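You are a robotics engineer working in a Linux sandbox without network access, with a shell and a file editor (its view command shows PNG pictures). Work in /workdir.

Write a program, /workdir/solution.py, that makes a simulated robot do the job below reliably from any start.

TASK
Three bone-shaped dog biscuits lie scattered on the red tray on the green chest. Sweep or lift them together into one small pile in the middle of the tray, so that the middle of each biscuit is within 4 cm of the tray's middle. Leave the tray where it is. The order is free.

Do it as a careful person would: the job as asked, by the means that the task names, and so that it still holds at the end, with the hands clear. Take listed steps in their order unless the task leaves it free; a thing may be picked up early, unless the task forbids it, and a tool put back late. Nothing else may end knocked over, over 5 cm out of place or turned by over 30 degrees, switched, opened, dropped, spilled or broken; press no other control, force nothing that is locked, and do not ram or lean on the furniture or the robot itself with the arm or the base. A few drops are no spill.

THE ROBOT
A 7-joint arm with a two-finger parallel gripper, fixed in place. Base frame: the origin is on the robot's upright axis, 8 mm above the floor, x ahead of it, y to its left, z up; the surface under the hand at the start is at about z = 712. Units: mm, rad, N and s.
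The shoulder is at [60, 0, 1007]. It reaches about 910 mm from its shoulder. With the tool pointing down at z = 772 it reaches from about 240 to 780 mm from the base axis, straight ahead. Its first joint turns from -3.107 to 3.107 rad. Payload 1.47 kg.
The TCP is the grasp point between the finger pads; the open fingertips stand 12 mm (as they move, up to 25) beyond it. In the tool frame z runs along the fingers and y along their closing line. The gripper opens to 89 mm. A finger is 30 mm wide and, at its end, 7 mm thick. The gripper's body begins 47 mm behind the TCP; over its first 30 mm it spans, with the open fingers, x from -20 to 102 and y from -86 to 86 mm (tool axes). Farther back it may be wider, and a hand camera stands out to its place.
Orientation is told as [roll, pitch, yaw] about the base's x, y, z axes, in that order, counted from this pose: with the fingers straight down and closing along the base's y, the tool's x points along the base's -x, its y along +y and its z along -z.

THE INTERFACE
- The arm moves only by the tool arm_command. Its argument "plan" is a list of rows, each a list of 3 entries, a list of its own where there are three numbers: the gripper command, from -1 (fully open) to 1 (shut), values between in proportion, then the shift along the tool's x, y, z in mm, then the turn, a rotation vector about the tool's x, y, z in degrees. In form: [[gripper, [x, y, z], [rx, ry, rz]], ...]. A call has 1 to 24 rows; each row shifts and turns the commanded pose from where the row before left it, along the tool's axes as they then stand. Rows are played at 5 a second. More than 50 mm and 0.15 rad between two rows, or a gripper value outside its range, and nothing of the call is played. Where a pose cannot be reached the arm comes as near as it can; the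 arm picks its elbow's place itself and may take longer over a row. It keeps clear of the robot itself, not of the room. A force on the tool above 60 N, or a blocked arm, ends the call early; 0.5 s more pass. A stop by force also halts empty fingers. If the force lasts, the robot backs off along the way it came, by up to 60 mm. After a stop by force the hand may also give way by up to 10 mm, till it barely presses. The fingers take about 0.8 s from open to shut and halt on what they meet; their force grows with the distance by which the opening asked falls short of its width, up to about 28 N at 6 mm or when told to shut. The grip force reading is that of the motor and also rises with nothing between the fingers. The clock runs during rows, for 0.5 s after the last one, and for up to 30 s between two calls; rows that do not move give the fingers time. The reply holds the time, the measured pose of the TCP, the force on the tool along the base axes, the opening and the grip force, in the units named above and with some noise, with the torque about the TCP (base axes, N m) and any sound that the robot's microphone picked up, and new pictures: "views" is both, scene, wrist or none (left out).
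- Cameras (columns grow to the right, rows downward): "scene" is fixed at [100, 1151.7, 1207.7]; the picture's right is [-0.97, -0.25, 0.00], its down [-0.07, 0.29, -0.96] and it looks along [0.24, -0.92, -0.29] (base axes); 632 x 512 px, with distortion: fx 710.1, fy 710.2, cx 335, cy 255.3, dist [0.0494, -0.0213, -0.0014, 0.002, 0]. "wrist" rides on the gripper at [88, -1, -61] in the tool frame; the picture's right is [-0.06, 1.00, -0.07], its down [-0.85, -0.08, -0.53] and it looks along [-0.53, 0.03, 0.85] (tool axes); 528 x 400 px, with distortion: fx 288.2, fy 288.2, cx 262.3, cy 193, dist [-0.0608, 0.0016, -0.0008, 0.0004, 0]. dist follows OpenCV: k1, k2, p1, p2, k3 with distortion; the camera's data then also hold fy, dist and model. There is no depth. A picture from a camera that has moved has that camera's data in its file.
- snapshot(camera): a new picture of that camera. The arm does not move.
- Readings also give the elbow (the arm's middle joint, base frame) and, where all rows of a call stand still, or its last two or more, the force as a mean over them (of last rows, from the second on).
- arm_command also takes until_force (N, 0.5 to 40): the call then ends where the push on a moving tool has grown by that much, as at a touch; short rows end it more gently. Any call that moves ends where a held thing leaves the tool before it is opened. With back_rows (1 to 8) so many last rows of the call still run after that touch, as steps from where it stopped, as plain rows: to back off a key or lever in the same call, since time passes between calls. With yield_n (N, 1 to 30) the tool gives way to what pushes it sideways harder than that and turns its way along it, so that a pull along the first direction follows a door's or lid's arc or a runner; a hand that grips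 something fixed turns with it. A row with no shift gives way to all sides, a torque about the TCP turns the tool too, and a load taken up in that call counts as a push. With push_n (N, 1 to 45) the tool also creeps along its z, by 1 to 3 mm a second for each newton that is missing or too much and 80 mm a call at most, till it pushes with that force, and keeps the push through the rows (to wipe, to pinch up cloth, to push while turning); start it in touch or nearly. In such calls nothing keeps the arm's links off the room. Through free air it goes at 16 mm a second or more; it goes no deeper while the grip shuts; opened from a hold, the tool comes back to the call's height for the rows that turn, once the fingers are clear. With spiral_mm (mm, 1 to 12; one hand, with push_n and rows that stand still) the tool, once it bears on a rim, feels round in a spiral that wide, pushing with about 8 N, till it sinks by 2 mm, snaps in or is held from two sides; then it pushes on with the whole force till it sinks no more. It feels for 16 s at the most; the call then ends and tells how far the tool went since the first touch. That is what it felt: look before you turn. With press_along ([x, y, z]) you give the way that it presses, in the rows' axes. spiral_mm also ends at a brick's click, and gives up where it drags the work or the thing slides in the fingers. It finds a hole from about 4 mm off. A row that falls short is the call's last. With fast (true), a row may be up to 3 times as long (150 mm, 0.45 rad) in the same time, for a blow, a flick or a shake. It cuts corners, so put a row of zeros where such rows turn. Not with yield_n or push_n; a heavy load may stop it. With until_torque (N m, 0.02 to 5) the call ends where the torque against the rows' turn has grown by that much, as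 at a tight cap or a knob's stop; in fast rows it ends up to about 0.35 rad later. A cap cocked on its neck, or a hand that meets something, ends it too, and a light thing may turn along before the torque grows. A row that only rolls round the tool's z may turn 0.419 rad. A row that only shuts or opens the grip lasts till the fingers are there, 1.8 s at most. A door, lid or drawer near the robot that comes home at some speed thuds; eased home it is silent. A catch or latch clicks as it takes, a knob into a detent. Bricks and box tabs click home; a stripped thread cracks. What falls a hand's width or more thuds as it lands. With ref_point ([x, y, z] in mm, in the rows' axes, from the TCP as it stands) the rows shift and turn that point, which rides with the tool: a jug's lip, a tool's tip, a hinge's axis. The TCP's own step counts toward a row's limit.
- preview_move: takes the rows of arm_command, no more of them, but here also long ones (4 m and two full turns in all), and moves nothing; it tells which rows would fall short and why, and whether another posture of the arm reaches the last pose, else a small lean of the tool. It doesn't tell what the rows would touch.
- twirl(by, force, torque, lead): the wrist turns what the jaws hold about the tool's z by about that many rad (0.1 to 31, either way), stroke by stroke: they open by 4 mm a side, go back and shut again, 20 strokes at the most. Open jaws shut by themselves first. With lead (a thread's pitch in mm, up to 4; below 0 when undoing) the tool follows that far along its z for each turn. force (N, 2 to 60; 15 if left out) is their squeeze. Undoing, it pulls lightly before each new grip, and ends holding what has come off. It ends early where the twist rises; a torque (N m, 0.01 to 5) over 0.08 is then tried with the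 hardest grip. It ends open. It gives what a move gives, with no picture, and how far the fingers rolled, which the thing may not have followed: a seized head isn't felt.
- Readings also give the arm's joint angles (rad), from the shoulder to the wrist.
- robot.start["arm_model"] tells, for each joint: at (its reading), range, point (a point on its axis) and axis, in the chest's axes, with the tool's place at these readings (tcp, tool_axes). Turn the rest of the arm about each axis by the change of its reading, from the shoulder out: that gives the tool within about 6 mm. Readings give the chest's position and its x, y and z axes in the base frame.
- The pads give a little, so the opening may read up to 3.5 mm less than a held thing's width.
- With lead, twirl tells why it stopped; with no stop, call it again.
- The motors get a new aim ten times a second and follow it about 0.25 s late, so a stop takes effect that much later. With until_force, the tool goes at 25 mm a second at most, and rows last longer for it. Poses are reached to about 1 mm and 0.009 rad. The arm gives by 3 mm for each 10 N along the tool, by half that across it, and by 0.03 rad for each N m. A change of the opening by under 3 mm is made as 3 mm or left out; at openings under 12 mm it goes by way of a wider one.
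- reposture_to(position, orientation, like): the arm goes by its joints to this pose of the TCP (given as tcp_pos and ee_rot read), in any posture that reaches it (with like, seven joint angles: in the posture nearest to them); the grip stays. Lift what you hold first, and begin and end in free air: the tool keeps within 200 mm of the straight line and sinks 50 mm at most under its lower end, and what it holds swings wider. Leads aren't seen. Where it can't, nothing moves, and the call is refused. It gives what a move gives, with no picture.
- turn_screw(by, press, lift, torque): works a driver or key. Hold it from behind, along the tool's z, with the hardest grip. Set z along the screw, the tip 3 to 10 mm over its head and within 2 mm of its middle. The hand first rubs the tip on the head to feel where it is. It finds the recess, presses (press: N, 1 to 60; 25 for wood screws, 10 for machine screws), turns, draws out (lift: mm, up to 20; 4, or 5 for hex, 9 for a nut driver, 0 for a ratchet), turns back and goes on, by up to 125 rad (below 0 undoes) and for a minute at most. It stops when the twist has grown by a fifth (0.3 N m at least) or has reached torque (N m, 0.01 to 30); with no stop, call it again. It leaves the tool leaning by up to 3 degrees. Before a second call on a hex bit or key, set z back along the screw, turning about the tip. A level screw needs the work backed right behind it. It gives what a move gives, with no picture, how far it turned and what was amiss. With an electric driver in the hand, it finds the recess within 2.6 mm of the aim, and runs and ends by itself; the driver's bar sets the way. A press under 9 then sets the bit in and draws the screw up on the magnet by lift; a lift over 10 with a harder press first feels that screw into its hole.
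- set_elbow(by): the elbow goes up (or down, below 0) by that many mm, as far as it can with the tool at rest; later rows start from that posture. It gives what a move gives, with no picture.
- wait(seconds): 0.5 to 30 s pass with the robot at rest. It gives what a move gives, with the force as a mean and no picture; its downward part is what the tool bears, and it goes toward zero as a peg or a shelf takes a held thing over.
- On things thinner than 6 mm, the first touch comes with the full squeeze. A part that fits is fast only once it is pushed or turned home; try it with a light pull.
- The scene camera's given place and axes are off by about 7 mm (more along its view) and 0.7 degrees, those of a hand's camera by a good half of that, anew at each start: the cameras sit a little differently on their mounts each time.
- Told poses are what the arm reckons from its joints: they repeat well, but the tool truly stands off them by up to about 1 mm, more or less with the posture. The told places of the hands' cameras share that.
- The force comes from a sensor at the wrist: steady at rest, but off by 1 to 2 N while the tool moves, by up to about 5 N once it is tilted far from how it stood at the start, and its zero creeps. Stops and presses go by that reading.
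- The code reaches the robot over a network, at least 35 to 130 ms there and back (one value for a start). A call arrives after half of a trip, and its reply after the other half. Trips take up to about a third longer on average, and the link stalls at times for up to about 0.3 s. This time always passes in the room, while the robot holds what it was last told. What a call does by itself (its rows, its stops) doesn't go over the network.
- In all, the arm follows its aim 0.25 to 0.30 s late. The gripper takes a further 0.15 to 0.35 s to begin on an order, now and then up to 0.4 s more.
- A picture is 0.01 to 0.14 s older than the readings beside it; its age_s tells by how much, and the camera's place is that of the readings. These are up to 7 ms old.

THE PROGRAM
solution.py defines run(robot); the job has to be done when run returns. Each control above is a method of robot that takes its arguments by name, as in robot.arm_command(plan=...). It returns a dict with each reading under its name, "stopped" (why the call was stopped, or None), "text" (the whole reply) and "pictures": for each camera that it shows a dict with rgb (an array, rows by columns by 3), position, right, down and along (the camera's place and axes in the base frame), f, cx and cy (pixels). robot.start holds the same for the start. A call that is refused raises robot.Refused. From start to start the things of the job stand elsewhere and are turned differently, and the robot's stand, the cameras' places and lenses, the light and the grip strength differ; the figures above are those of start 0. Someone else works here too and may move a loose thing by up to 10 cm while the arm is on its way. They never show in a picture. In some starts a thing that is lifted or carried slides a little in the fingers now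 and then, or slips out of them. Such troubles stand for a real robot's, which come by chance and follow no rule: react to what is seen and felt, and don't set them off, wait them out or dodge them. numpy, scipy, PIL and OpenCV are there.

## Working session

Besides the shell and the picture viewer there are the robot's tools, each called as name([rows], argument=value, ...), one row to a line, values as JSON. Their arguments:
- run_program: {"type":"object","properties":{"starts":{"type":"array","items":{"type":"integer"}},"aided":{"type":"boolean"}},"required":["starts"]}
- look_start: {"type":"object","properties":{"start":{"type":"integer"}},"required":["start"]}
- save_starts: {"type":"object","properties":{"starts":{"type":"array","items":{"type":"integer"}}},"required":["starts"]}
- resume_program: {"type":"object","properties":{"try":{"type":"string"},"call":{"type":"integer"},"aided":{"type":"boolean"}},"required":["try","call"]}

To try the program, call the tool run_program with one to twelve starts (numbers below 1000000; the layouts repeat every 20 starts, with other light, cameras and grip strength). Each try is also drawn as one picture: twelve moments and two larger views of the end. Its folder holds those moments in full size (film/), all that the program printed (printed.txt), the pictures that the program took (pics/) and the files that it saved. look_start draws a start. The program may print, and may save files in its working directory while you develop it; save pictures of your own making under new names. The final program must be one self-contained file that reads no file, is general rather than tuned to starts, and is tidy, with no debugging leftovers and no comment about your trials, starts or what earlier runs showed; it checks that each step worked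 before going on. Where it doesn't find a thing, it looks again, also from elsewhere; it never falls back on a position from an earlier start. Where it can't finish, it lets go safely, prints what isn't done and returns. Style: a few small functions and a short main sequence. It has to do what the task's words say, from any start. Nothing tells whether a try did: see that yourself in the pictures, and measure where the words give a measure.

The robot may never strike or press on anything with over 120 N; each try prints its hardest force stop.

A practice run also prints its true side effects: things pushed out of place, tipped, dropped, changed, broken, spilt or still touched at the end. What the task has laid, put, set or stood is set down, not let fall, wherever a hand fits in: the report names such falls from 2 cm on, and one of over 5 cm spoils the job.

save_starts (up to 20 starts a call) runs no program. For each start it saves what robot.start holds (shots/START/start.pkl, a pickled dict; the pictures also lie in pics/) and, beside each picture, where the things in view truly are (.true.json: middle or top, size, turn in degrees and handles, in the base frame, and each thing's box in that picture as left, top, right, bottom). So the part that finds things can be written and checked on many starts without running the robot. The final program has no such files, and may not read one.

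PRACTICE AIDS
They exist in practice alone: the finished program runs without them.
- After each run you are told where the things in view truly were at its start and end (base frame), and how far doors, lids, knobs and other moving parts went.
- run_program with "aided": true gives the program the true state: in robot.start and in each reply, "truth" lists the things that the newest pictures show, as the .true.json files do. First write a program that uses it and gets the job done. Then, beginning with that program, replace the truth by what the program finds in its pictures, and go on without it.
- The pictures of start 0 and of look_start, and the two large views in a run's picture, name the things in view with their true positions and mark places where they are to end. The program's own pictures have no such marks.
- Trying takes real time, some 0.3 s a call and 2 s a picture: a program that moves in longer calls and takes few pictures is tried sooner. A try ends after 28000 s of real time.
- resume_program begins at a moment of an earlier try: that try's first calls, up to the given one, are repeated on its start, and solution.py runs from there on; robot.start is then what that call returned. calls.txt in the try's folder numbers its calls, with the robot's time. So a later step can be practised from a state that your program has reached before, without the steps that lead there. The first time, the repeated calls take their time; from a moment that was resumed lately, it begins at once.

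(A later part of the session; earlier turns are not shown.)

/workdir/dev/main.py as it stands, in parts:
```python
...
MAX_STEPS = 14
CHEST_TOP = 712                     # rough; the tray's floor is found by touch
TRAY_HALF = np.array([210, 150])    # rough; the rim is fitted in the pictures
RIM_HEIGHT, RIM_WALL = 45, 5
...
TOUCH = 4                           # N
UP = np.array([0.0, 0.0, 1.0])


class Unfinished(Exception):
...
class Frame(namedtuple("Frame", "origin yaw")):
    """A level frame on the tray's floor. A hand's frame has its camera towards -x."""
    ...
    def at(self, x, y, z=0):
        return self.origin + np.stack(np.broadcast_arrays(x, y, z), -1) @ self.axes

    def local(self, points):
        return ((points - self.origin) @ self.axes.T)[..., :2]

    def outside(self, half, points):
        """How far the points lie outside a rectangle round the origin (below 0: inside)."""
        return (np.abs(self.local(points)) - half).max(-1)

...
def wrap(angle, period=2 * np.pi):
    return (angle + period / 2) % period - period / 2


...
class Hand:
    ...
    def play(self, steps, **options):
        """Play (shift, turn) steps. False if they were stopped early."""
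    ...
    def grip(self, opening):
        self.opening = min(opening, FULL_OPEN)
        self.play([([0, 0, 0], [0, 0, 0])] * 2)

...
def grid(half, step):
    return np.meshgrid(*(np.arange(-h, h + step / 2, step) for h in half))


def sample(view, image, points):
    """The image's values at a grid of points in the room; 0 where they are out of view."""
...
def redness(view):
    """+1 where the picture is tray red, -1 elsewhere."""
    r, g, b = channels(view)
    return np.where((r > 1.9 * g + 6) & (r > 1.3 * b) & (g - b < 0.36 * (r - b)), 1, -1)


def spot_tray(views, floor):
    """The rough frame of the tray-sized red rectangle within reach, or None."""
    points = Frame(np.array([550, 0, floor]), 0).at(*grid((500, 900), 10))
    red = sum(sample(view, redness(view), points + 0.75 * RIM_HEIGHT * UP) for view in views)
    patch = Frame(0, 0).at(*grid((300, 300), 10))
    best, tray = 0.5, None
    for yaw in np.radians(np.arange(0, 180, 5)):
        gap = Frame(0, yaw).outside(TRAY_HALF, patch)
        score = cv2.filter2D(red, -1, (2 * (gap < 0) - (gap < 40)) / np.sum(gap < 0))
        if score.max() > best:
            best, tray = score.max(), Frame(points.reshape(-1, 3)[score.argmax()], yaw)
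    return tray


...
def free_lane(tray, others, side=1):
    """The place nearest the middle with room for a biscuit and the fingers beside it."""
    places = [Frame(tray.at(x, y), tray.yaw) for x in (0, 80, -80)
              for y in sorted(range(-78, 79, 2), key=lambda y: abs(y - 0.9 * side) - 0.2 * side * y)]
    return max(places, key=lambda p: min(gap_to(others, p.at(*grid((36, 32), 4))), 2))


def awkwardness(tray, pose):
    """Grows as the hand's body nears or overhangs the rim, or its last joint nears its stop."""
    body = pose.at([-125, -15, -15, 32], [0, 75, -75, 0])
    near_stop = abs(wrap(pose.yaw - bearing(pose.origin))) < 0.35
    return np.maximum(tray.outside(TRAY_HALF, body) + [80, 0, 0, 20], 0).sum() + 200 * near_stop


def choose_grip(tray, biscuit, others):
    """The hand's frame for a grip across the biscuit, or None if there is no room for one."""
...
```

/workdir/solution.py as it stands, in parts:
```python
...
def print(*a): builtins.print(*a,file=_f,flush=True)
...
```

View /workdir/dev/all_scene.png

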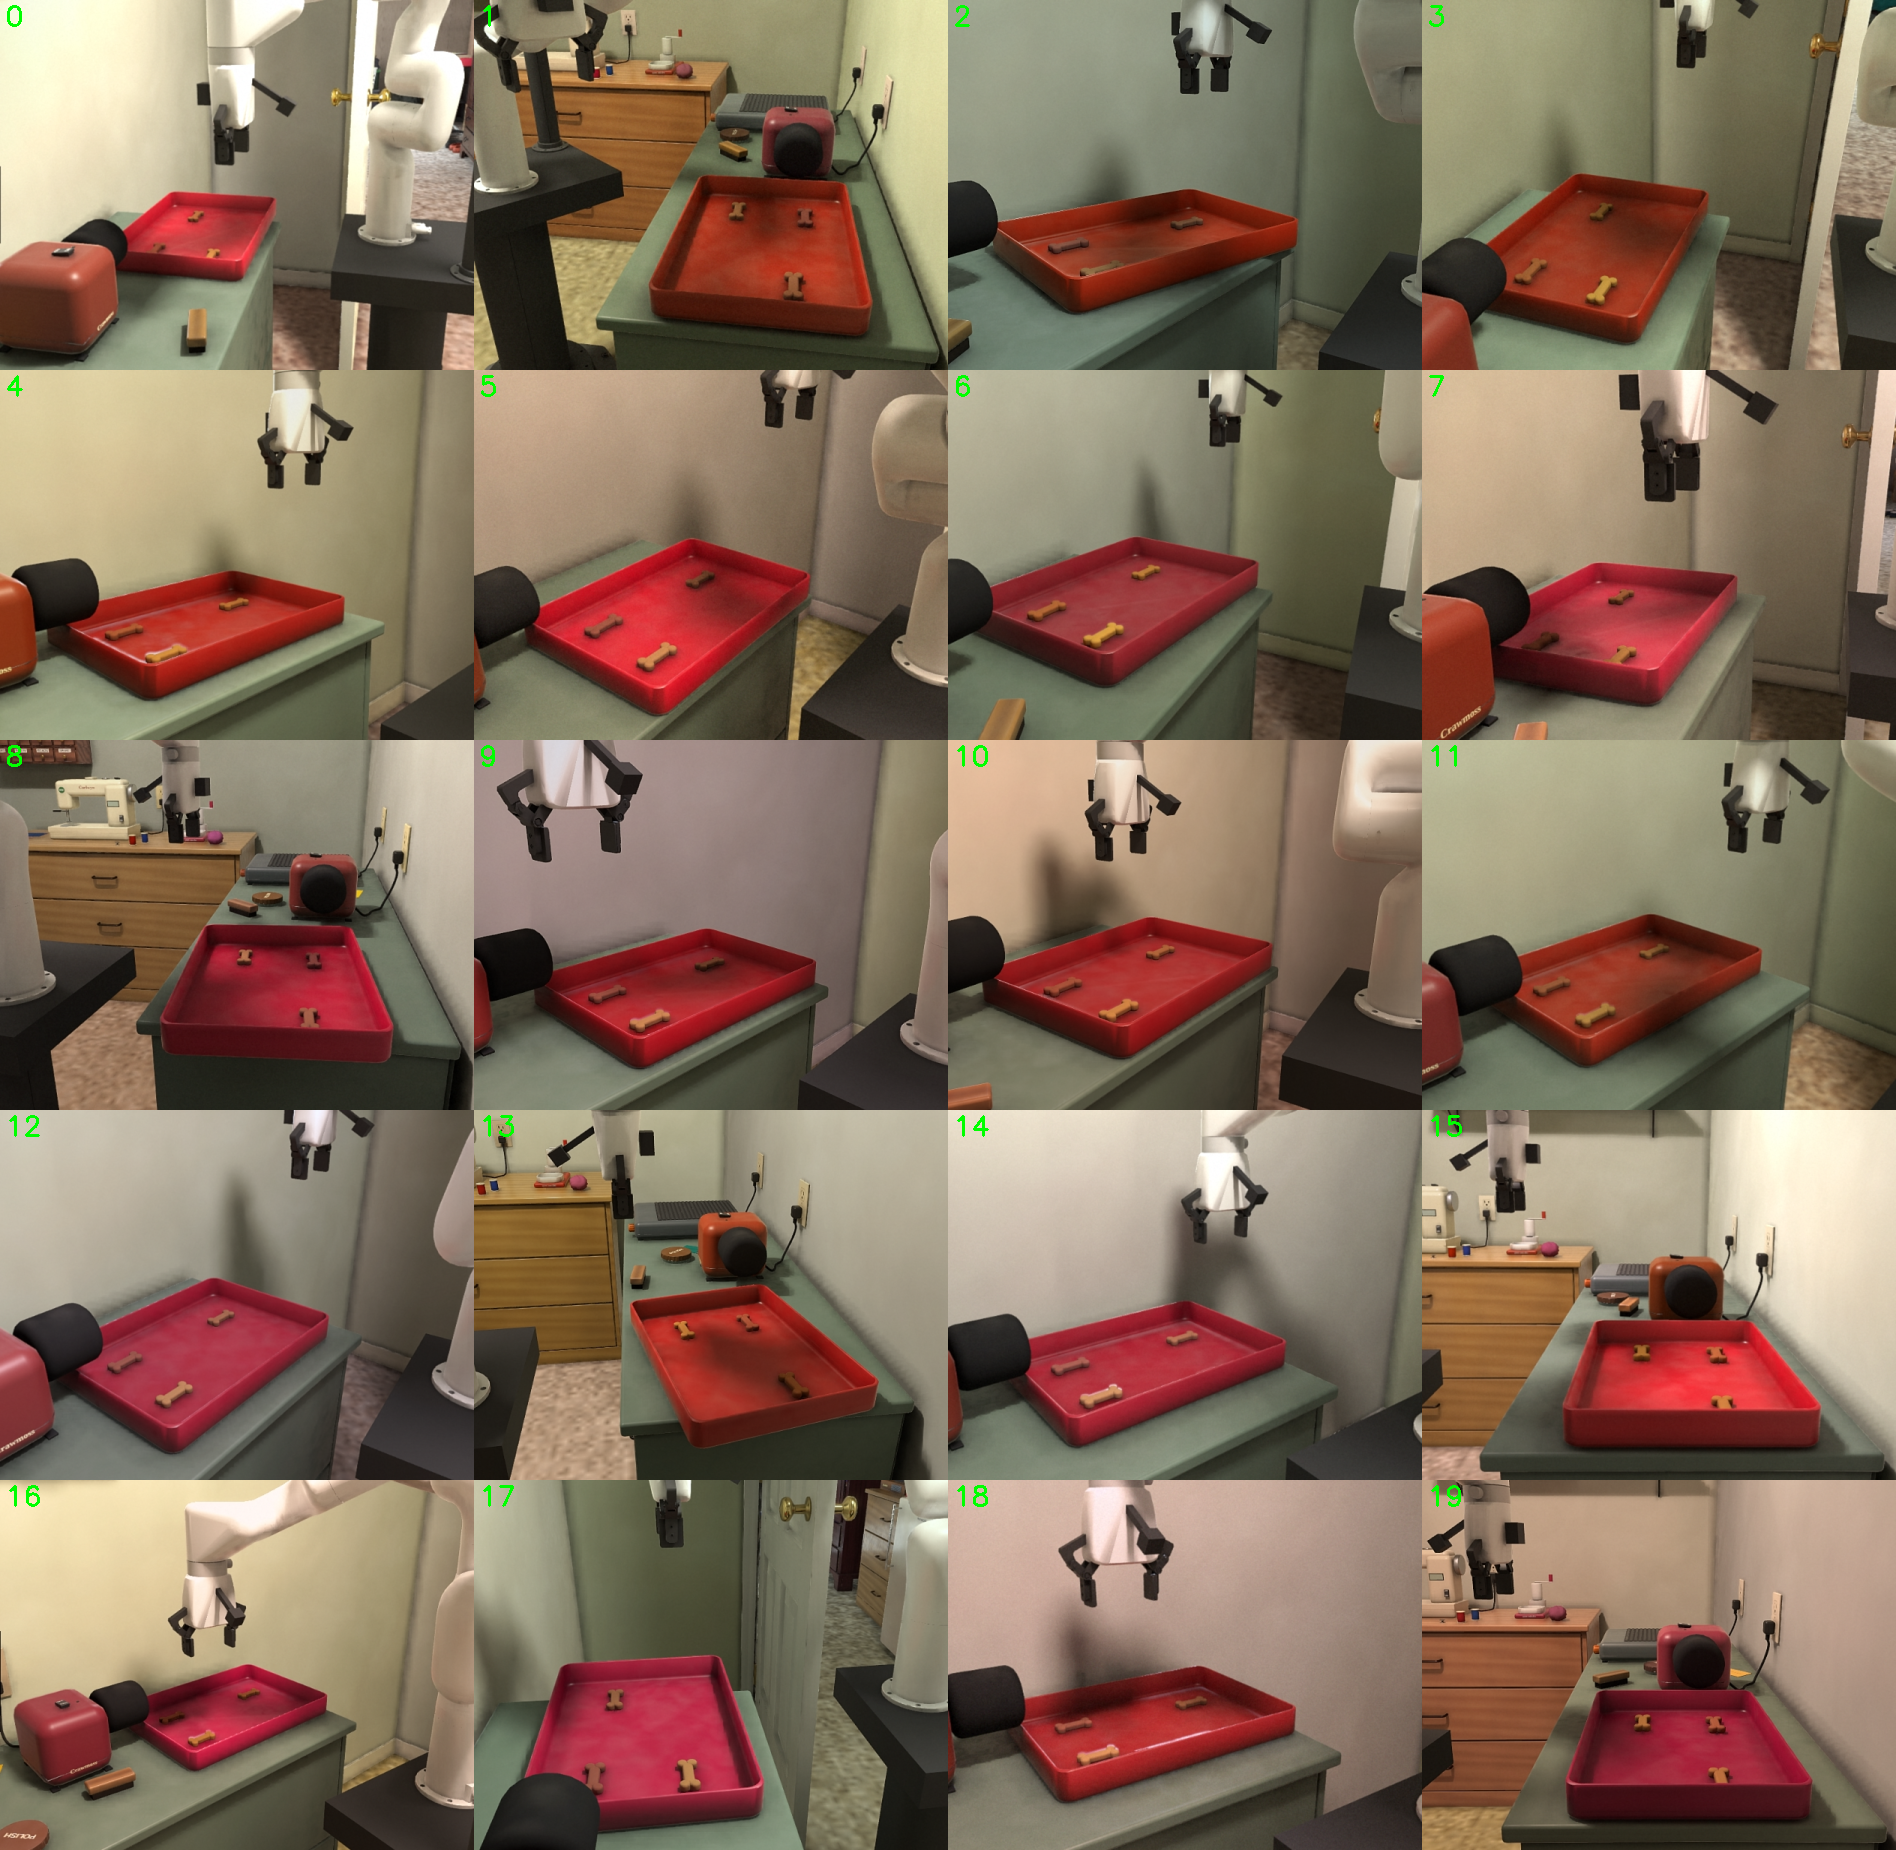

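View /workdir/dev/all_wrist.png

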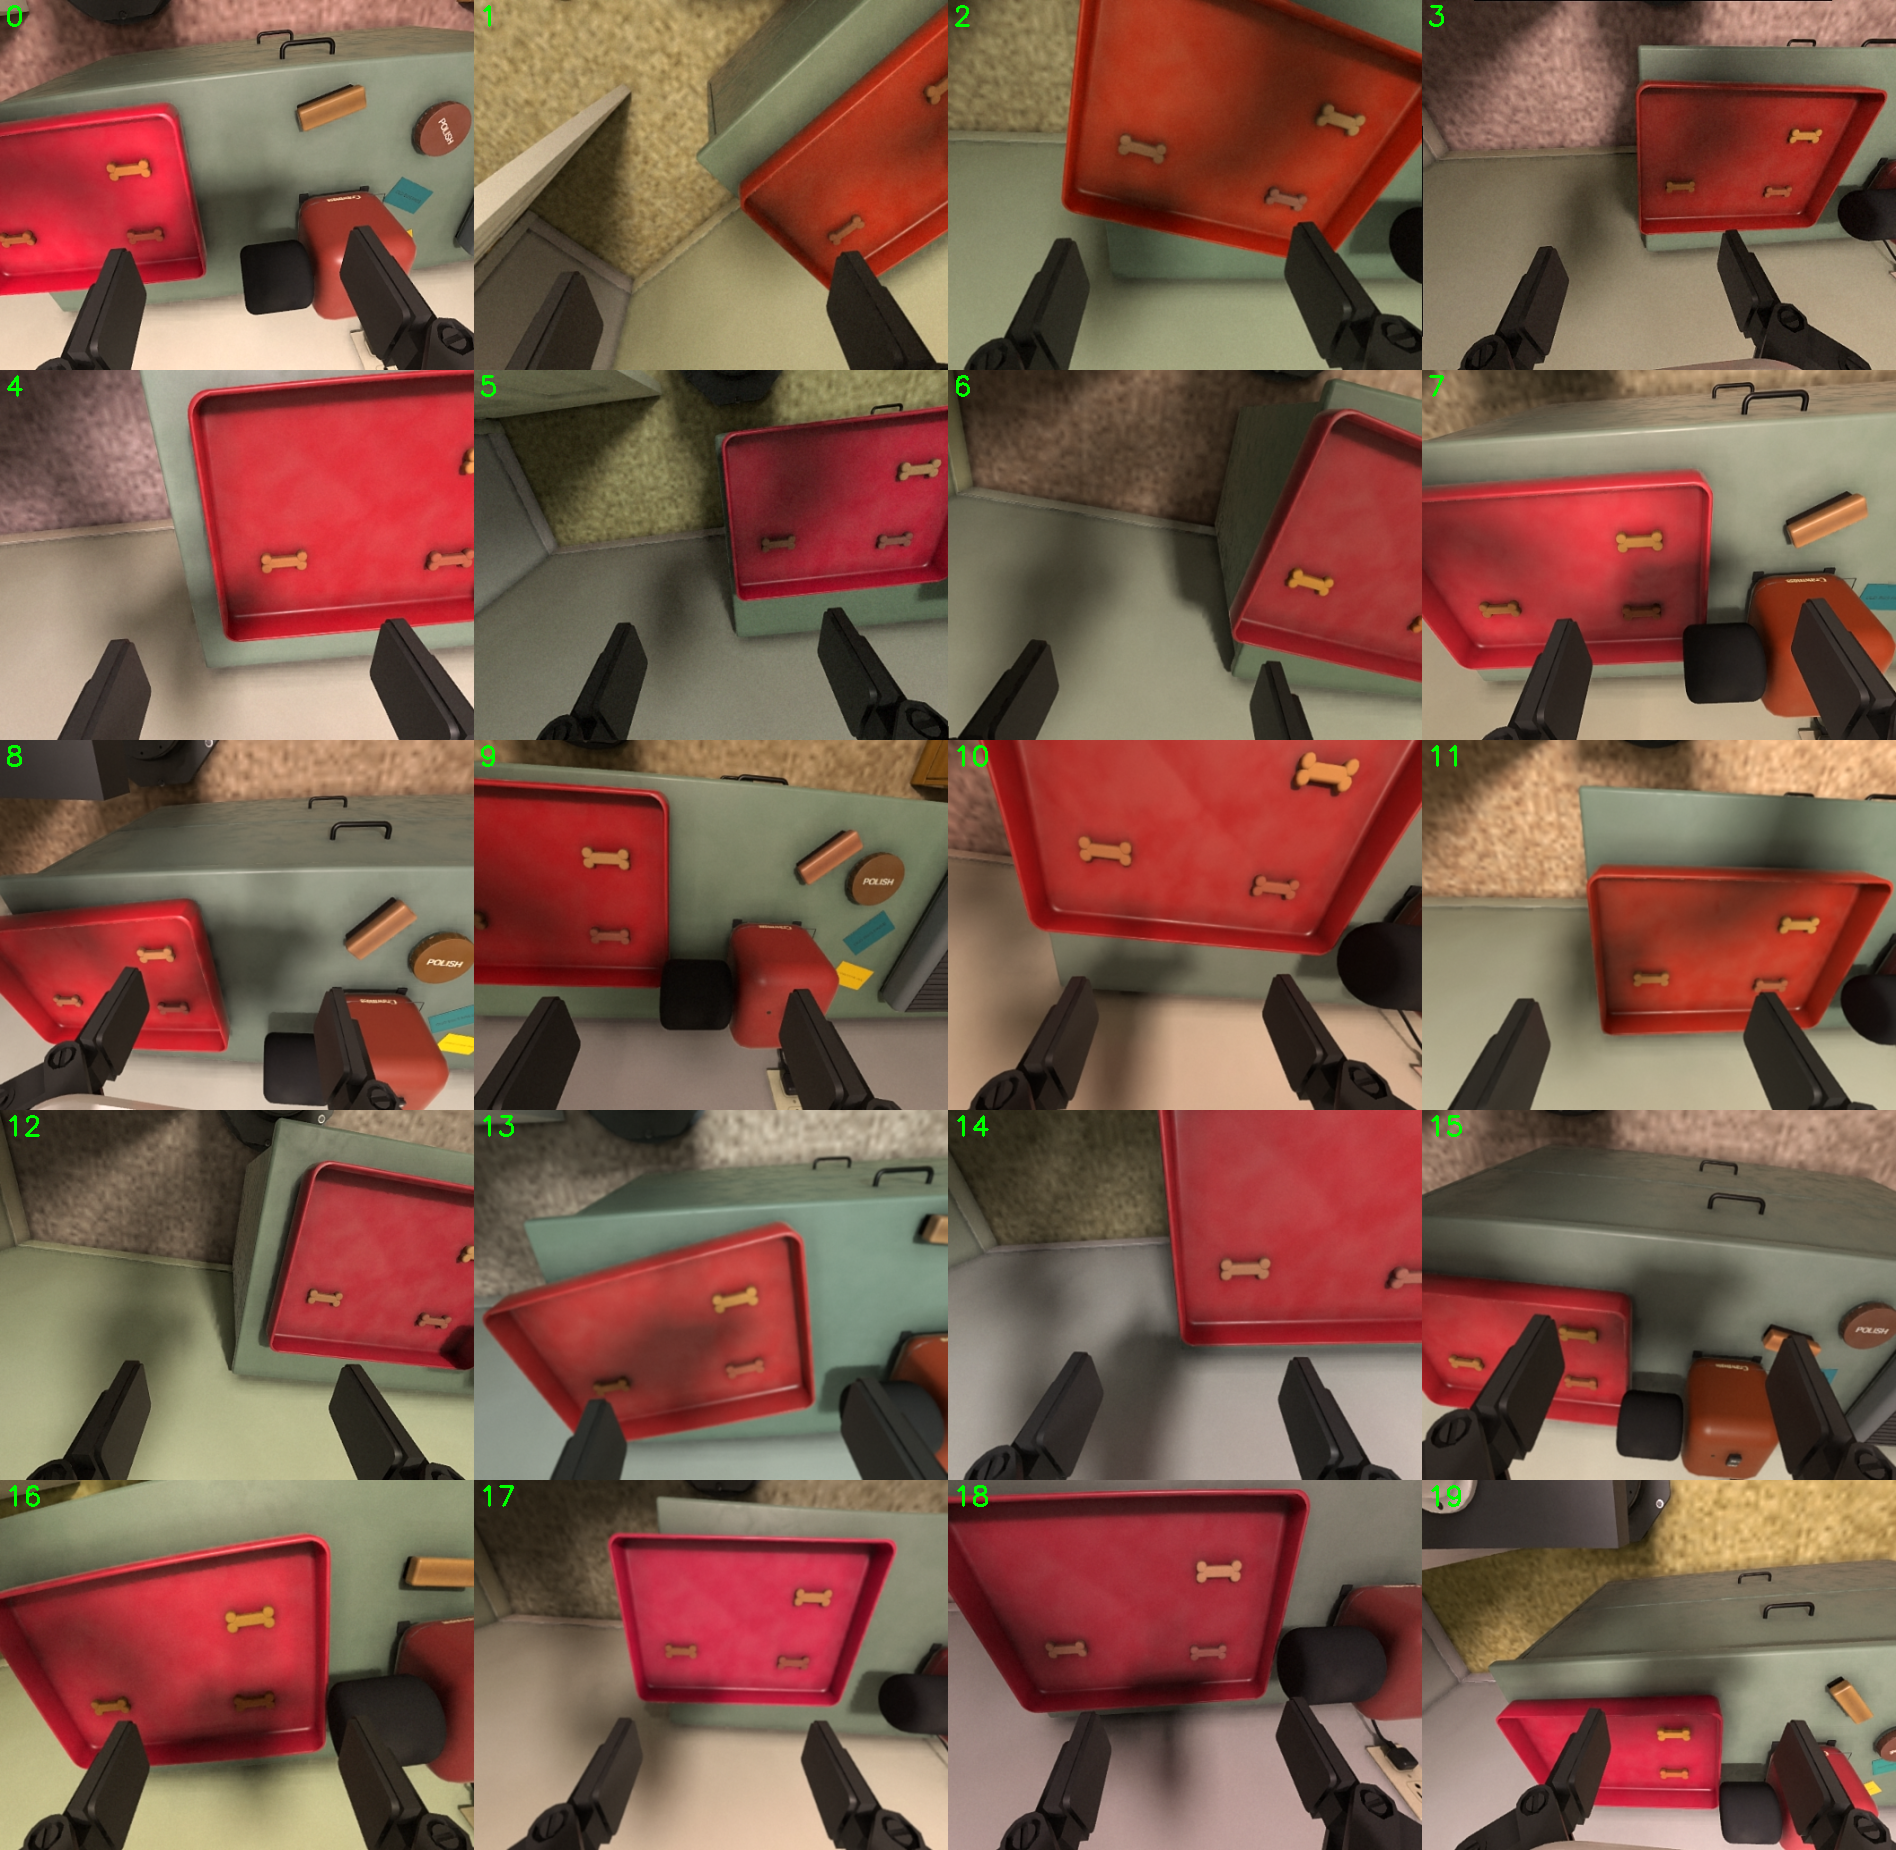

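```bash
cd /workdir; cat > dev/e3.py <<'E'
import sys,pickle,glob,time,numpy as np
sys.path.insert(0,'dev'); from main import *
def spot2(views, floor, w=(1,1), ring=40):
    points = Frame(np.array([550, 0, floor]), 0).at(*grid((500, 900), 10))
    red = sum(k*np.minimum(*(sample(view, redness(view), points + z * UP) for z in (0, RIM_HEIGHT))) for k,view in zip(w,views))
    patch = Frame(0, 0).at(*grid((300, 300), 10))
    best, tray = 0.3, None
    for yaw in np.radians(np.arange(0, 180, 5)):
        gap = Frame(0, yaw).outside(TRAY_HALF, patch)
        score = cv2.filter2D(red, -1, (2 * (gap < 0) - (gap < ring)) / np.sum(gap < 0))
        if score.max() > best:
            best, tray = score.max(), Frame(points.reshape(-1, 3)[score.argmax()], yaw)
    return tray,best,red
ims=[]
for d in sorted(glob.glob('runs/00[34]_start*')):
    L=pickle.load(open(d+'/log.pkl','rb'))
    tr=[t for t in L[0][1]['truth'] if t['name']=='red lid'][0]; T=Frame(np.array(tr['top']),np.radians(tr['yaw']))
    def e(r):
        f,b,_=r
        return None if f is None else '(%4d %4d %3d s%.2f)'%(*np.round(T.local(f.origin),1).tolist(),round(np.degrees(wrap(f.yaw-T.yaw,np.pi))),b)
    P=L[0][1]['pictures']
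    V=[r['pictures']['wrist'] for t,r in L if t in('hiA','hiB')]
    r=spot2([P['scene'],P['wrist']],722); ims.append(r[2])
    print(d[-7:],T.origin[2],e(r),e(spot2([P['scene']],722)),e(spot2([P['wrist']],722)),'|',e(spot2(V[:1],722)),e(spot2(V[1:],722)))
cv2.imwrite('dev/z.png',cv2.resize(np.uint8(128+60*np.vstack([np.hstack(ims[i:i+4]) for i in range(0,24,4)])),None,fx=2,fy=2))
E
python dev/e3.py
```

```text
_start0 717.0 (  23  -11  -2 s1.95) (  23  -11  -2 s1.24) (   4    8  -2 s0.90) | (   4   -1  -2 s1.43) (  -6    0  -2 s1.41)
_start1 716.0 (   7    2   0 s1.99) (  14   10   0 s1.29) (   7    2   0 s0.74) | (   1   -4   0 s1.32) (  -6    1   0 s1.32)
start10 723.0 ( -13  -19   1 s2.00) ( -23  -20   1 s1.27) (   5   -7  -4 s0.87) | (   4    2   1 s1.35) (  -5    1   1 s1.35)
start11 721.0 (  -4    6   1 s2.25) (  -4    6   1 s1.11) (  -3   -3   1 s1.14) | (  -3   -3   1 s1.33) (  -4    6   1 s1.29)
_start2 728.0 (  -5   -7   0 s2.04) (  -5   -7   0 s1.04) (   0    5   0 s1.04) | (  -9    2   0 s1.25) (   3   -4   0 s1.24)
_start3 718.0 ( -10    9   4 s2.40) (   0   10   4 s1.16) ( -10    0   4 s1.30) | (   0   10   4 s1.33) (  -9  -10   4 s1.31)
_start4 728.0 ( -11   -9  -1 s2.02) ( -11    0   4 s1.14) (  -1  -10  -1 s0.92) | ( -11    0  -1 s1.19) ( -10   10  -1 s1.26)
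_start5 729.0 (  -7  -12  -1 s2.19) (   2  -23   4 s1.20) (  -7   -2  -1 s1.09) | (   2   -3  -1 s1.27) (   3    6  -1 s1.27)
_start6 715.0 (   2   -2   1 s1.48) (  20   11  11 s0.94) (  -7   -4   1 s0.60) | (  -9    5   1 s1.23) (   4  -12   1 s1.20)
_start7 730.0 ( -20   -7   3 s2.00) ( -30   -7   3 s1.07) ( -10   -6  -2 s1.02) | ( -11    3  -2 s1.18) (   9   -5  -2 s1.22)
_start8 727.0 (  14   -6  -1 s2.03) (  12  -16  -1 s1.31) (  -5   -3  -1 s0.86) | (  -3    6  -1 s1.36) (   4   -4  -1 s1.35)
_start9 722.0 (  13   12   3 s1.94) (  22   23   3 s1.22) (   3    2   3 s0.86) | (   3    2  -2 s1.33) (  -5   -8  -2 s1.32)
start12 719.0 (   1   10   1 s2.04) (  -8    9   1 s1.12) (   1   10   1 s0.93) | (   4   -9   1 s1.21) (  -8    9   1 s1.23)
start13 720.0 (   4   -7   1 s2.43) (  14   -9   1 s1.34) (   4   -7   1 s1.16) | (  -5   -6   1 s1.33) (  -3    3   1 s1.01)
start14 719.0 (  -2   47  -2 s1.29) (   8   56  -2 s0.95) ( -14  -12  -2 s0.72) | (  -3    7   3 s1.28) (   5   -3   3 s1.27)
start15 721.0 ( -26    8   1 s1.60) ( -36    8   1 s1.26) (   3    9   1 s0.60) | (   4    0   1 s1.24) (  -6   -1   1 s1.22)
start16 724.0 (  -1   11  -6 s2.29) ( -10   22  -6 s1.22) (  -2    1  -1 s1.20) | (  -1   11  -1 s1.35) (  -3   -8  -1 s1.36)
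start17 723.0 (   6   -1   1 s2.44) (  26   -1   1 s1.20) (  -4   -2   1 s1.35) | (  -4   -2   1 s1.38) (  -4   -2   1 s1.38)
start18 724.0 (  -2    9   0 s2.18) (  -2   19   0 s1.25) (  -2   -1  -5 s1.12) | (  -2    9   0 s1.31) (  -2   -1   0 s1.29)
start19 733.0 (  10   -1  -1 s1.97) (  12    8  -1 s1.25) (   0  -10  -1 s0.89) | ( -10   -9  -1 s1.34) (  10   -1  -1 s1.36)
start24 728.0 ( -21   -9   4 s1.64) ( -31   -9  -1 s1.07) (  -1    0  -1 s0.78) | (   0   10  -1 s1.26) ( -11    0  -1 s1.30)
start27 730.0 (   0   -6  -2 s2.34) (  19  -15  -2 s1.14) (   0   -6  -2 s1.32) | ( -11    3   3 s1.30) (   9   -5   3 s1.34)
start41 716.0 ( -13   -6  10 s1.76) ( -32  -29   0 s1.06) (   7    2   0 s1.06) | (   1   -4   0 s1.27) (   7    2   0 s1.23)
start62 728.0 (  16  -10   0 s1.75) (  16  -10   0 s1.31) (  -9    2   0 s0.53) | (   0    5   0 s1.32) (   3   -4   0 s1.30)
```

```bash
cd /workdir; python - <<'E'
s=open('dev/main.py').read()
s=s.replace("CHEST_TOP = 712                     # rough; the tray's floor is found by touch","FLOOR_HEIGHT = 720                  # rough; the tray's floor is found by touch")
s=s.replace("CHEST_TOP","FLOOR_HEIGHT")
s=s.replace("""    red = sum(sample(view, redness(view), points + 0.75 * RIM_HEIGHT * UP) for view in views)
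""","""    red = sum(np.minimum(*(sample(view, redness(view), points + z * UP) for z in (0, RIM_HEIGHT)))
              for view in views)
""").replace("best, tray = 0.5, None","best, tray = 0.6, None")
open('dev/main.py','w').write(s)
E
python - <<'E'
import sys; sys.path.insert(0,'/workdir/dev')
from main import *
for yaw in (70,90,110,130):
  for c in ((457,18),(617,246),(457,246),(617,18)):
    T=Frame(np.array([*c,720.]),np.radians(yaw))
    B=[Frame(T.at(*p),T.yaw) for p in ((120,60),(-120,-50),(110,-70))]
    o=[]
    for b in B:
        g=choose_grip(T,b,[x for x in B if x is not b])
        o.append(None if g is None else (np.round(T.local(g.origin)).tolist(),round(np.degrees(wrap(g.yaw-T.yaw))),round(awkwardness(T,g))))
    print(yaw,c,o)
L=[]
for i,b in enumerate(B):
    l=free_lane(T,L+B[i+1:],np.sign(T.local(b.origin)[1])); L.append(l); print(T.local(l.origin))
E
cat dev/main.py dev/logger.py > solution.py
```

```text
70 (457, 18) [([110.0, 60.0], 0, 0), ([-110.0, -50.0], -180, 0), ([100.0, -70.0], 0, 0)]
70 (617, 246) [([110.0, 60.0], 0, 0), ([-110.0, -50.0], -180, 0), ([100.0, -70.0], 0, 0)]
70 (457, 246) [([110.0, 60.0], 0, 0), ([-110.0, -50.0], -180, 0), ([100.0, -70.0], 0, 0)]
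70 (617, 18) [([110.0, 60.0], 0, 0), ([-110.0, -50.0], -180, 0), ([100.0, -70.0], 0, 0)]
90 (457, 18) [([110.0, 60.0], 0, 0), ([-110.0, -50.0], -180, 0), ([100.0, -70.0], 0, 0)]
90 (617, 246) [([110.0, 60.0], 0, 0), ([-110.0, -50.0], -180, 0), ([100.0, -70.0], 0, 0)]
90 (457, 246) [([110.0, 60.0], 0, 0), ([-110.0, -50.0], -180, 0), ([100.0, -70.0], 0, 0)]
90 (617, 18) [([110.0, 60.0], 0, 0), ([-110.0, -50.0], -180, 0), ([100.0, -70.0], 0, 0)]
110 (457, 18) [([110.0, 60.0], 0, 0), ([-110.0, -50.0], -180, 0), ([100.0, -70.0], 0, 0)]
110 (617, 246) [([110.0, 60.0], 0, 0), ([-110.0, -50.0], -180, 0), ([100.0, -70.0], 0, 0)]
110 (457, 246) [([110.0, 60.0], 0, 0), ([-110.0, -50.0], -180, 0), ([100.0, -70.0], 0, 0)]
110 (617, 18) [([110.0, 60.0], 0, 0), ([-110.0, -50.0], -180, 0), ([100.0, -70.0], 0, 0)]
130 (457, 18) [([110.0, 60.0], 0, 0), ([-110.0, -50.0], -180, 0), ([100.0, -70.0], 0, 0)]
130 (617, 246) [([110.0, 60.0], 0, 0), ([-110.0, -50.0], -180, 0), ([100.0, -70.0], 0, 0)]
130 (457, 246) [([110.0, 60.0], 0, 0), ([-110.0, -50.0], -180, 0), ([100.0, -70.0], 0, 0)]
130 (617, 18) [([110.0, 60.0], 0, 0), ([-110.0, -50.0], -180, 0), ([100.0, -70.0], 0, 0)]
[-8.62342284e-15  2.00000000e+00]
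[-3.19929769e-14 -4.60000000e+01]
[1.38579528e-14 5.00000000e+01]
```

run_program(starts=[4,1,7], aided=true)

```text
start 4: the program crashed; ended at 3 s after 2 calls; force stops 0; side effects: none; picture: runs/005_start4/film.png
truly, at the start (base frame, mm): dog biscuit middle [488.0, 260.0, 734.0], turned 91.0 degrees; red lid top [550.0, 141.0, 728.0], turned 91.0 degrees; dog biscuit middle [601.0, 21.0, 734.0], turned 91.0 degrees; dog biscuit middle [618.0, 251.0, 734.0], turned 91.0 degrees; red box lid middle [550.0, 141.0, 748.0], turned 91.0 degrees; shoe polisher brush middle [627.0, 357.0, 823.0], turned to -0.0 degrees (shut 0.0, open 360.0)
truly, at the end (base frame, mm): dog biscuit middle [488.0, 260.0, 734.0], turned 91.0 degrees; red lid top [550.0, 141.0, 728.0], turned 91.0 degrees; dog biscuit middle [601.0, 21.0, 734.0], turned 91.0 degrees; dog biscuit middle [618.0, 251.0, 734.0], turned 91.0 degrees; shoe polisher brush middle [627.0, 357.0, 823.0], turned to -0.0 degrees (shut 0.0, open 360.0); red box lid middle [550.0, 141.0, 748.0], turned 91.0 degrees; shoe polisher middle [626.0, 482.0, 798.0], turned -89.0 degrees
truly, parts that move: shoe polisher brush turns from 0 (shut) to 360 (open) degrees: -0 at the start, -0 to -0 on the way, -0 at the end
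Traceback (most recent call last):
  File "solution.py", line 465, in run
    _run(p)
    ~~~~^^^
  File "solution.py", line 439, in run
    print(f"Done: the biscuits lie {gather(hand)} mm from the tray's middle.")
                                    ~~~~~~^^^^^^
  File "solution.py", line 416, in gather
    tray, biscuits = survey(hand, search_tray(hand))
                     ~~~~~~^^^^^^^^^^^^^^^^^^^^^^^^^
  File "solution.py", line 268, in survey
    tray, views = measure_tray(hand, tray)
                  ~~~~~~~~~~~~^^^^^^^^^^^^
  File "solution.py", line 251, in measure_tray
    views.append(hand.look())
                 ~~~~~~~~~^^
  File "solution.py", line 130, in look
    self.now = self.robot.snapshot(camera="wrist")
               ~~~~~~~~~~~~~~~~~~~^^^^^^^^^^^^^^^^
  File "solution.py", line 457, in call
    print(tag or name, r['t'], r['tcp_pos'], r['ee_rot'], 'w', r['gripper_width'], 'F', r['ft_force'], 'j7', r['joint angles'][6], (r['stopped'] or '')[:110], [l for l in r['text'].split('\n') if 'sound' in l or 'heard' in l] or '', file=s.f, flush=True)
                       ~^^^^^
KeyError: 't'

start 1: the program crashed; ended at 4 s after 2 calls; force stops 0; side effects: none; picture: runs/005_start1/film.png
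truly, at the start (base frame, mm): dog biscuit middle [453.0, 299.0, 722.0], turned 130.0 degrees; red lid top [577.0, 246.0, 716.0], turned 130.0 degrees; dog biscuit middle [692.0, 187.0, 722.0], turned 130.0 degrees; dog biscuit middle [559.0, 375.0, 722.0], turned 130.0 degrees; red box lid middle [577.0, 246.0, 736.0], turned 130.0 degrees
truly, at the end (base frame, mm): dog biscuit middle [453.0, 299.0, 722.0], turned 130.0 degrees; red lid top [577.0, 246.0, 716.0], turned 130.0 degrees; dog biscuit middle [692.0, 187.0, 722.0], turned 130.0 degrees; dog biscuit middle [559.0, 375.0, 722.0], turned 130.0 degrees; red box lid middle [577.0, 246.0, 736.0], turned 130.0 degrees
Traceback (most recent call last):
  File "solution.py", line 465, in run
    _run(p)
    ~~~~^^^
  File "solution.py", line 439, in run
    print(f"Done: the biscuits lie {gather(hand)} mm from the tray's middle.")
                                    ~~~~~~^^^^^^
  File "solution.py", line 416, in gather
    tray, biscuits = survey(hand, search_tray(hand))
                     ~~~~~~^^^^^^^^^^^^^^^^^^^^^^^^^
  File "solution.py", line 268, in survey
    tray, views = measure_tray(hand, tray)
                  ~~~~~~~~~~~~^^^^^^^^^^^^
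  File "solution.py", line 251, in measure_tray
    views.append(hand.look())
                 ~~~~~~~~~^^
  File "solution.py", line 130, in look
    self.now = self.robot.snapshot(camera="wrist")
               ~~~~~~~~~~~~~~~~~~~^^^^^^^^^^^^^^^^
  File "solution.py", line 457, in call
    print(tag or name, r['t'], r['tcp_pos'], r['ee_rot'], 'w', r['gripper_width'], 'F', r['ft_force'], 'j7', r['joint angles'][6], (r['stopped'] or '')[:110], [l for l in r['text'].split('\n') if 'sound' in l or 'heard' in l] or '', file=s.f, flush=True)
                       ~^^^^^
KeyError: 't'

start 7: the program crashed; ended at 3 s after 2 calls; force stops 0; side effects: none; picture: runs/005_start7/film.png
truly, at the start (base frame, mm): dog biscuit middle [459.0, 253.0, 736.0], turned 87.0 degrees; red lid top [514.0, 131.0, 730.0], turned 87.0 degrees; dog biscuit middle [558.0, 9.0, 736.0], turned 87.0 degrees; dog biscuit middle [589.0, 238.0, 736.0], turned 87.0 degrees; shoe polisher brush middle [604.0, 350.0, 825.0], turned to -0.0 degrees (shut 0.0, open 360.0); polish brush middle [449.0, 494.0, 741.0], turned 115.0 degrees; red box lid middle [514.0, 131.0, 750.0], turned 87.0 degrees; shoe polisher middle [609.0, 475.0, 800.0], turned -93.0 degrees
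truly, at the end (base frame, mm): dog biscuit middle [459.0, 253.0, 736.0], turned 87.0 degrees; red lid top [514.0, 131.0, 730.0], turned 87.0 degrees; dog biscuit middle [558.0, 9.0, 736.0], turned 87.0 degrees; dog biscuit middle [589.0, 238.0, 736.0], turned 87.0 degrees; shoe polisher brush middle [604.0, 350.0, 825.0], turned to -0.0 degrees (shut 0.0, open 360.0); red box lid middle [514.0, 131.0, 750.0], turned 87.0 degrees; shoe polisher middle [609.0, 475.0, 800.0], turned -93.0 degrees; polish brush middle [449.0, 494.0, 741.0], turned 115.0 degrees
truly, parts that move: shoe polisher brush turns from 0 (shut) to 360 (open) degrees: -0 at the start, -0 to -0 on the way, -0 at the end
Traceback (most recent call last):
  File "solution.py", line 465, in run
    _run(p)
    ~~~~^^^
  File "solution.py", line 439, in run
    print(f"Done: the biscuits lie {gather(hand)} mm from the tray's middle.")
                                    ~~~~~~^^^^^^
  File "solution.py", line 416, in gather
    tray, biscuits = survey(hand, search_tray(hand))
                     ~~~~~~^^^^^^^^^^^^^^^^^^^^^^^^^
  File "solution.py", line 268, in survey
    tray, views = measure_tray(hand, tray)
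                  ~~~~~~~~~~~~^^^^^^^^^^^^
  File "solution.py", line 251, in measure_tray
    views.append(hand.look())
                 ~~~~~~~~~^^
  File "solution.py", line 130, in look
    self.now = self.robot.snapshot(camera="wrist")
               ~~~~~~~~~~~~~~~~~~~^^^^^^^^^^^^^^^^
  File "solution.py", line 457, in call
    print(tag or name, r['t'], r['tcp_pos'], r['ee_rot'], 'w', r['gripper_width'], 'F', r['ft_force'], 'j7', r['joint angles'][6], (r['stopped'] or '')[:110], [l for l in r['text'].split('\n') if 'sound' in l or 'heard' in l] or '', file=s.f, flush=True)
                       ~^^^^^
KeyError: 't'
```

```bash
cd /workdir; python - <<'E'
s=open('dev/main.py').read()
s=s.replace("""        self.now = self.robot.snapshot(camera="wrist")
""","""        self.play([STILL], views="wrist")
""").replace("self.play([([0, 0, 0], [0, 0, 0])] * 2)","self.play([STILL] * 2)").replace("UP = np.array([0.0, 0.0, 1.0])\n","UP = np.array([0.0, 0.0, 1.0])\nSTILL = [0, 0, 0], [0, 0, 0]\n")
open('dev/main.py','w').write(s)
E
cat dev/main.py dev/logger.py > solution.py
```

```text
(no output)
```

run_program(starts=[4,1,7], aided=true)

```text
start 4: the program ran to its end; ended at 154 s after 76 calls; force stops 0; side effects: none; picture: runs/006_start4/film.png
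truly, at the start (base frame, mm): dog biscuit middle [488.0, 260.0, 734.0], turned 91.0 degrees; red lid top [550.0, 141.0, 728.0], turned 91.0 degrees; dog biscuit middle [601.0, 21.0, 734.0], turned 91.0 degrees; dog biscuit middle [618.0, 251.0, 734.0], turned 91.0 degrees; red box lid middle [550.0, 141.0, 748.0], turned 91.0 degrees; shoe polisher brush middle [627.0, 357.0, 823.0], turned to -0.0 degrees (shut 0.0, open 360.0)
truly, at the end (base frame, mm): dog biscuit middle [525.0, 138.0, 734.0], turned 91.0 degrees; red lid top [550.0, 141.0, 728.0], turned 91.0 degrees; dog biscuit middle [550.0, 142.0, 734.0], turned 91.0 degrees; dog biscuit middle [575.0, 137.0, 734.0], turned 91.0 degrees; red box lid middle [550.0, 141.0, 748.0], turned 91.0 degrees; shoe polisher brush middle [627.0, 357.0, 823.0], turned to -0.0 degrees (shut 0.0, open 360.0)
truly, parts that move: shoe polisher brush turns from 0 (shut) to 360 (open) degrees: -0 at the start, -0 to -0 on the way, -0 at the end; shoe polisher power switch turns from -7 (shut) to 7 (open) degrees: -7 at the start, -7 to -7 on the way, -7 at the end; shoe chest top drawer slides from 0 (shut) to 320 (open) mm: 0 at the start, 0 to 0 on the way, 0 at the end
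Done: the biscuits lie [27, 26, 1] mm from the tray's middle.

start 1: the program ran to its end; ended at 158 s after 76 calls; force stops 0; side effects: none; picture: runs/006_start1/film.png
truly, at the start (base frame, mm): dog biscuit middle [453.0, 299.0, 722.0], turned 130.0 degrees; red lid top [577.0, 246.0, 716.0], turned 130.0 degrees; dog biscuit middle [692.0, 187.0, 722.0], turned 130.0 degrees; dog biscuit middle [559.0, 375.0, 722.0], turned 130.0 degrees; red box lid middle [577.0, 246.0, 736.0], turned 130.0 degrees
truly, at the end (base frame, mm): dog biscuit middle [561.0, 229.0, 722.0], turned 131.0 degrees; red lid top [578.0, 246.0, 716.0], turned 130.0 degrees; dog biscuit middle [580.0, 248.0, 722.0], turned 131.0 degrees; dog biscuit middle [602.0, 263.0, 722.0], turned 131.0 degrees; red box lid middle [578.0, 246.0, 736.0], turned 130.0 degrees
truly, parts that move: shoe polisher brush turns from 0 (shut) to 360 (open) degrees: -0 at the start, -0 to -0 on the way, 0 at the end; shoe polisher power switch turns from -7 (shut) to 7 (open) degrees: -7 at the start, -7 to -7 on the way, -7 at the end
Done: the biscuits lie [25, 29, 2] mm from the tray's middle.

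start 7: the program ran to its end; ended at 157 s after 76 calls; force stops 0; side effects: none; picture: runs/006_start7/film.png
truly, at the start (base frame, mm): dog biscuit middle [459.0, 253.0, 736.0], turned 87.0 degrees; red lid top [514.0, 131.0, 730.0], turned 87.0 degrees; dog biscuit middle [558.0, 9.0, 736.0], turned 87.0 degrees; dog biscuit middle [589.0, 238.0, 736.0], turned 87.0 degrees; shoe polisher brush middle [604.0, 350.0, 825.0], turned to -0.0 degrees (shut 0.0, open 360.0); polish brush middle [449.0, 494.0, 741.0], turned 115.0 degrees; red box lid middle [514.0, 131.0, 750.0], turned 87.0 degrees; shoe polisher middle [609.0, 475.0, 800.0], turned -93.0 degrees
truly, at the end (base frame, mm): dog biscuit middle [488.0, 130.0, 736.0], turned 87.0 degrees; red lid top [514.0, 131.0, 730.0], turned 87.0 degrees; dog biscuit middle [514.0, 131.0, 736.0], turned 87.0 degrees; dog biscuit middle [539.0, 127.0, 736.0], turned 87.0 degrees; red box lid middle [514.0, 131.0, 750.0], turned 87.0 degrees
truly, parts that move: shoe polisher brush turns from 0 (shut) to 360 (open) degrees: -0 at the start, -0 to -0 on the way, -0 at the end; shoe polisher power switch turns from -7 (shut) to 7 (open) degrees: -7 at the start, -7 to -7 on the way, -7 at the end; shoe chest top drawer slides from 0 (shut) to 320 (open) mm: 0 at the start, 0 to 0 on the way, 0 at the end
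Done: the biscuits lie [28, 25, 2] mm from the tray's middle.
```

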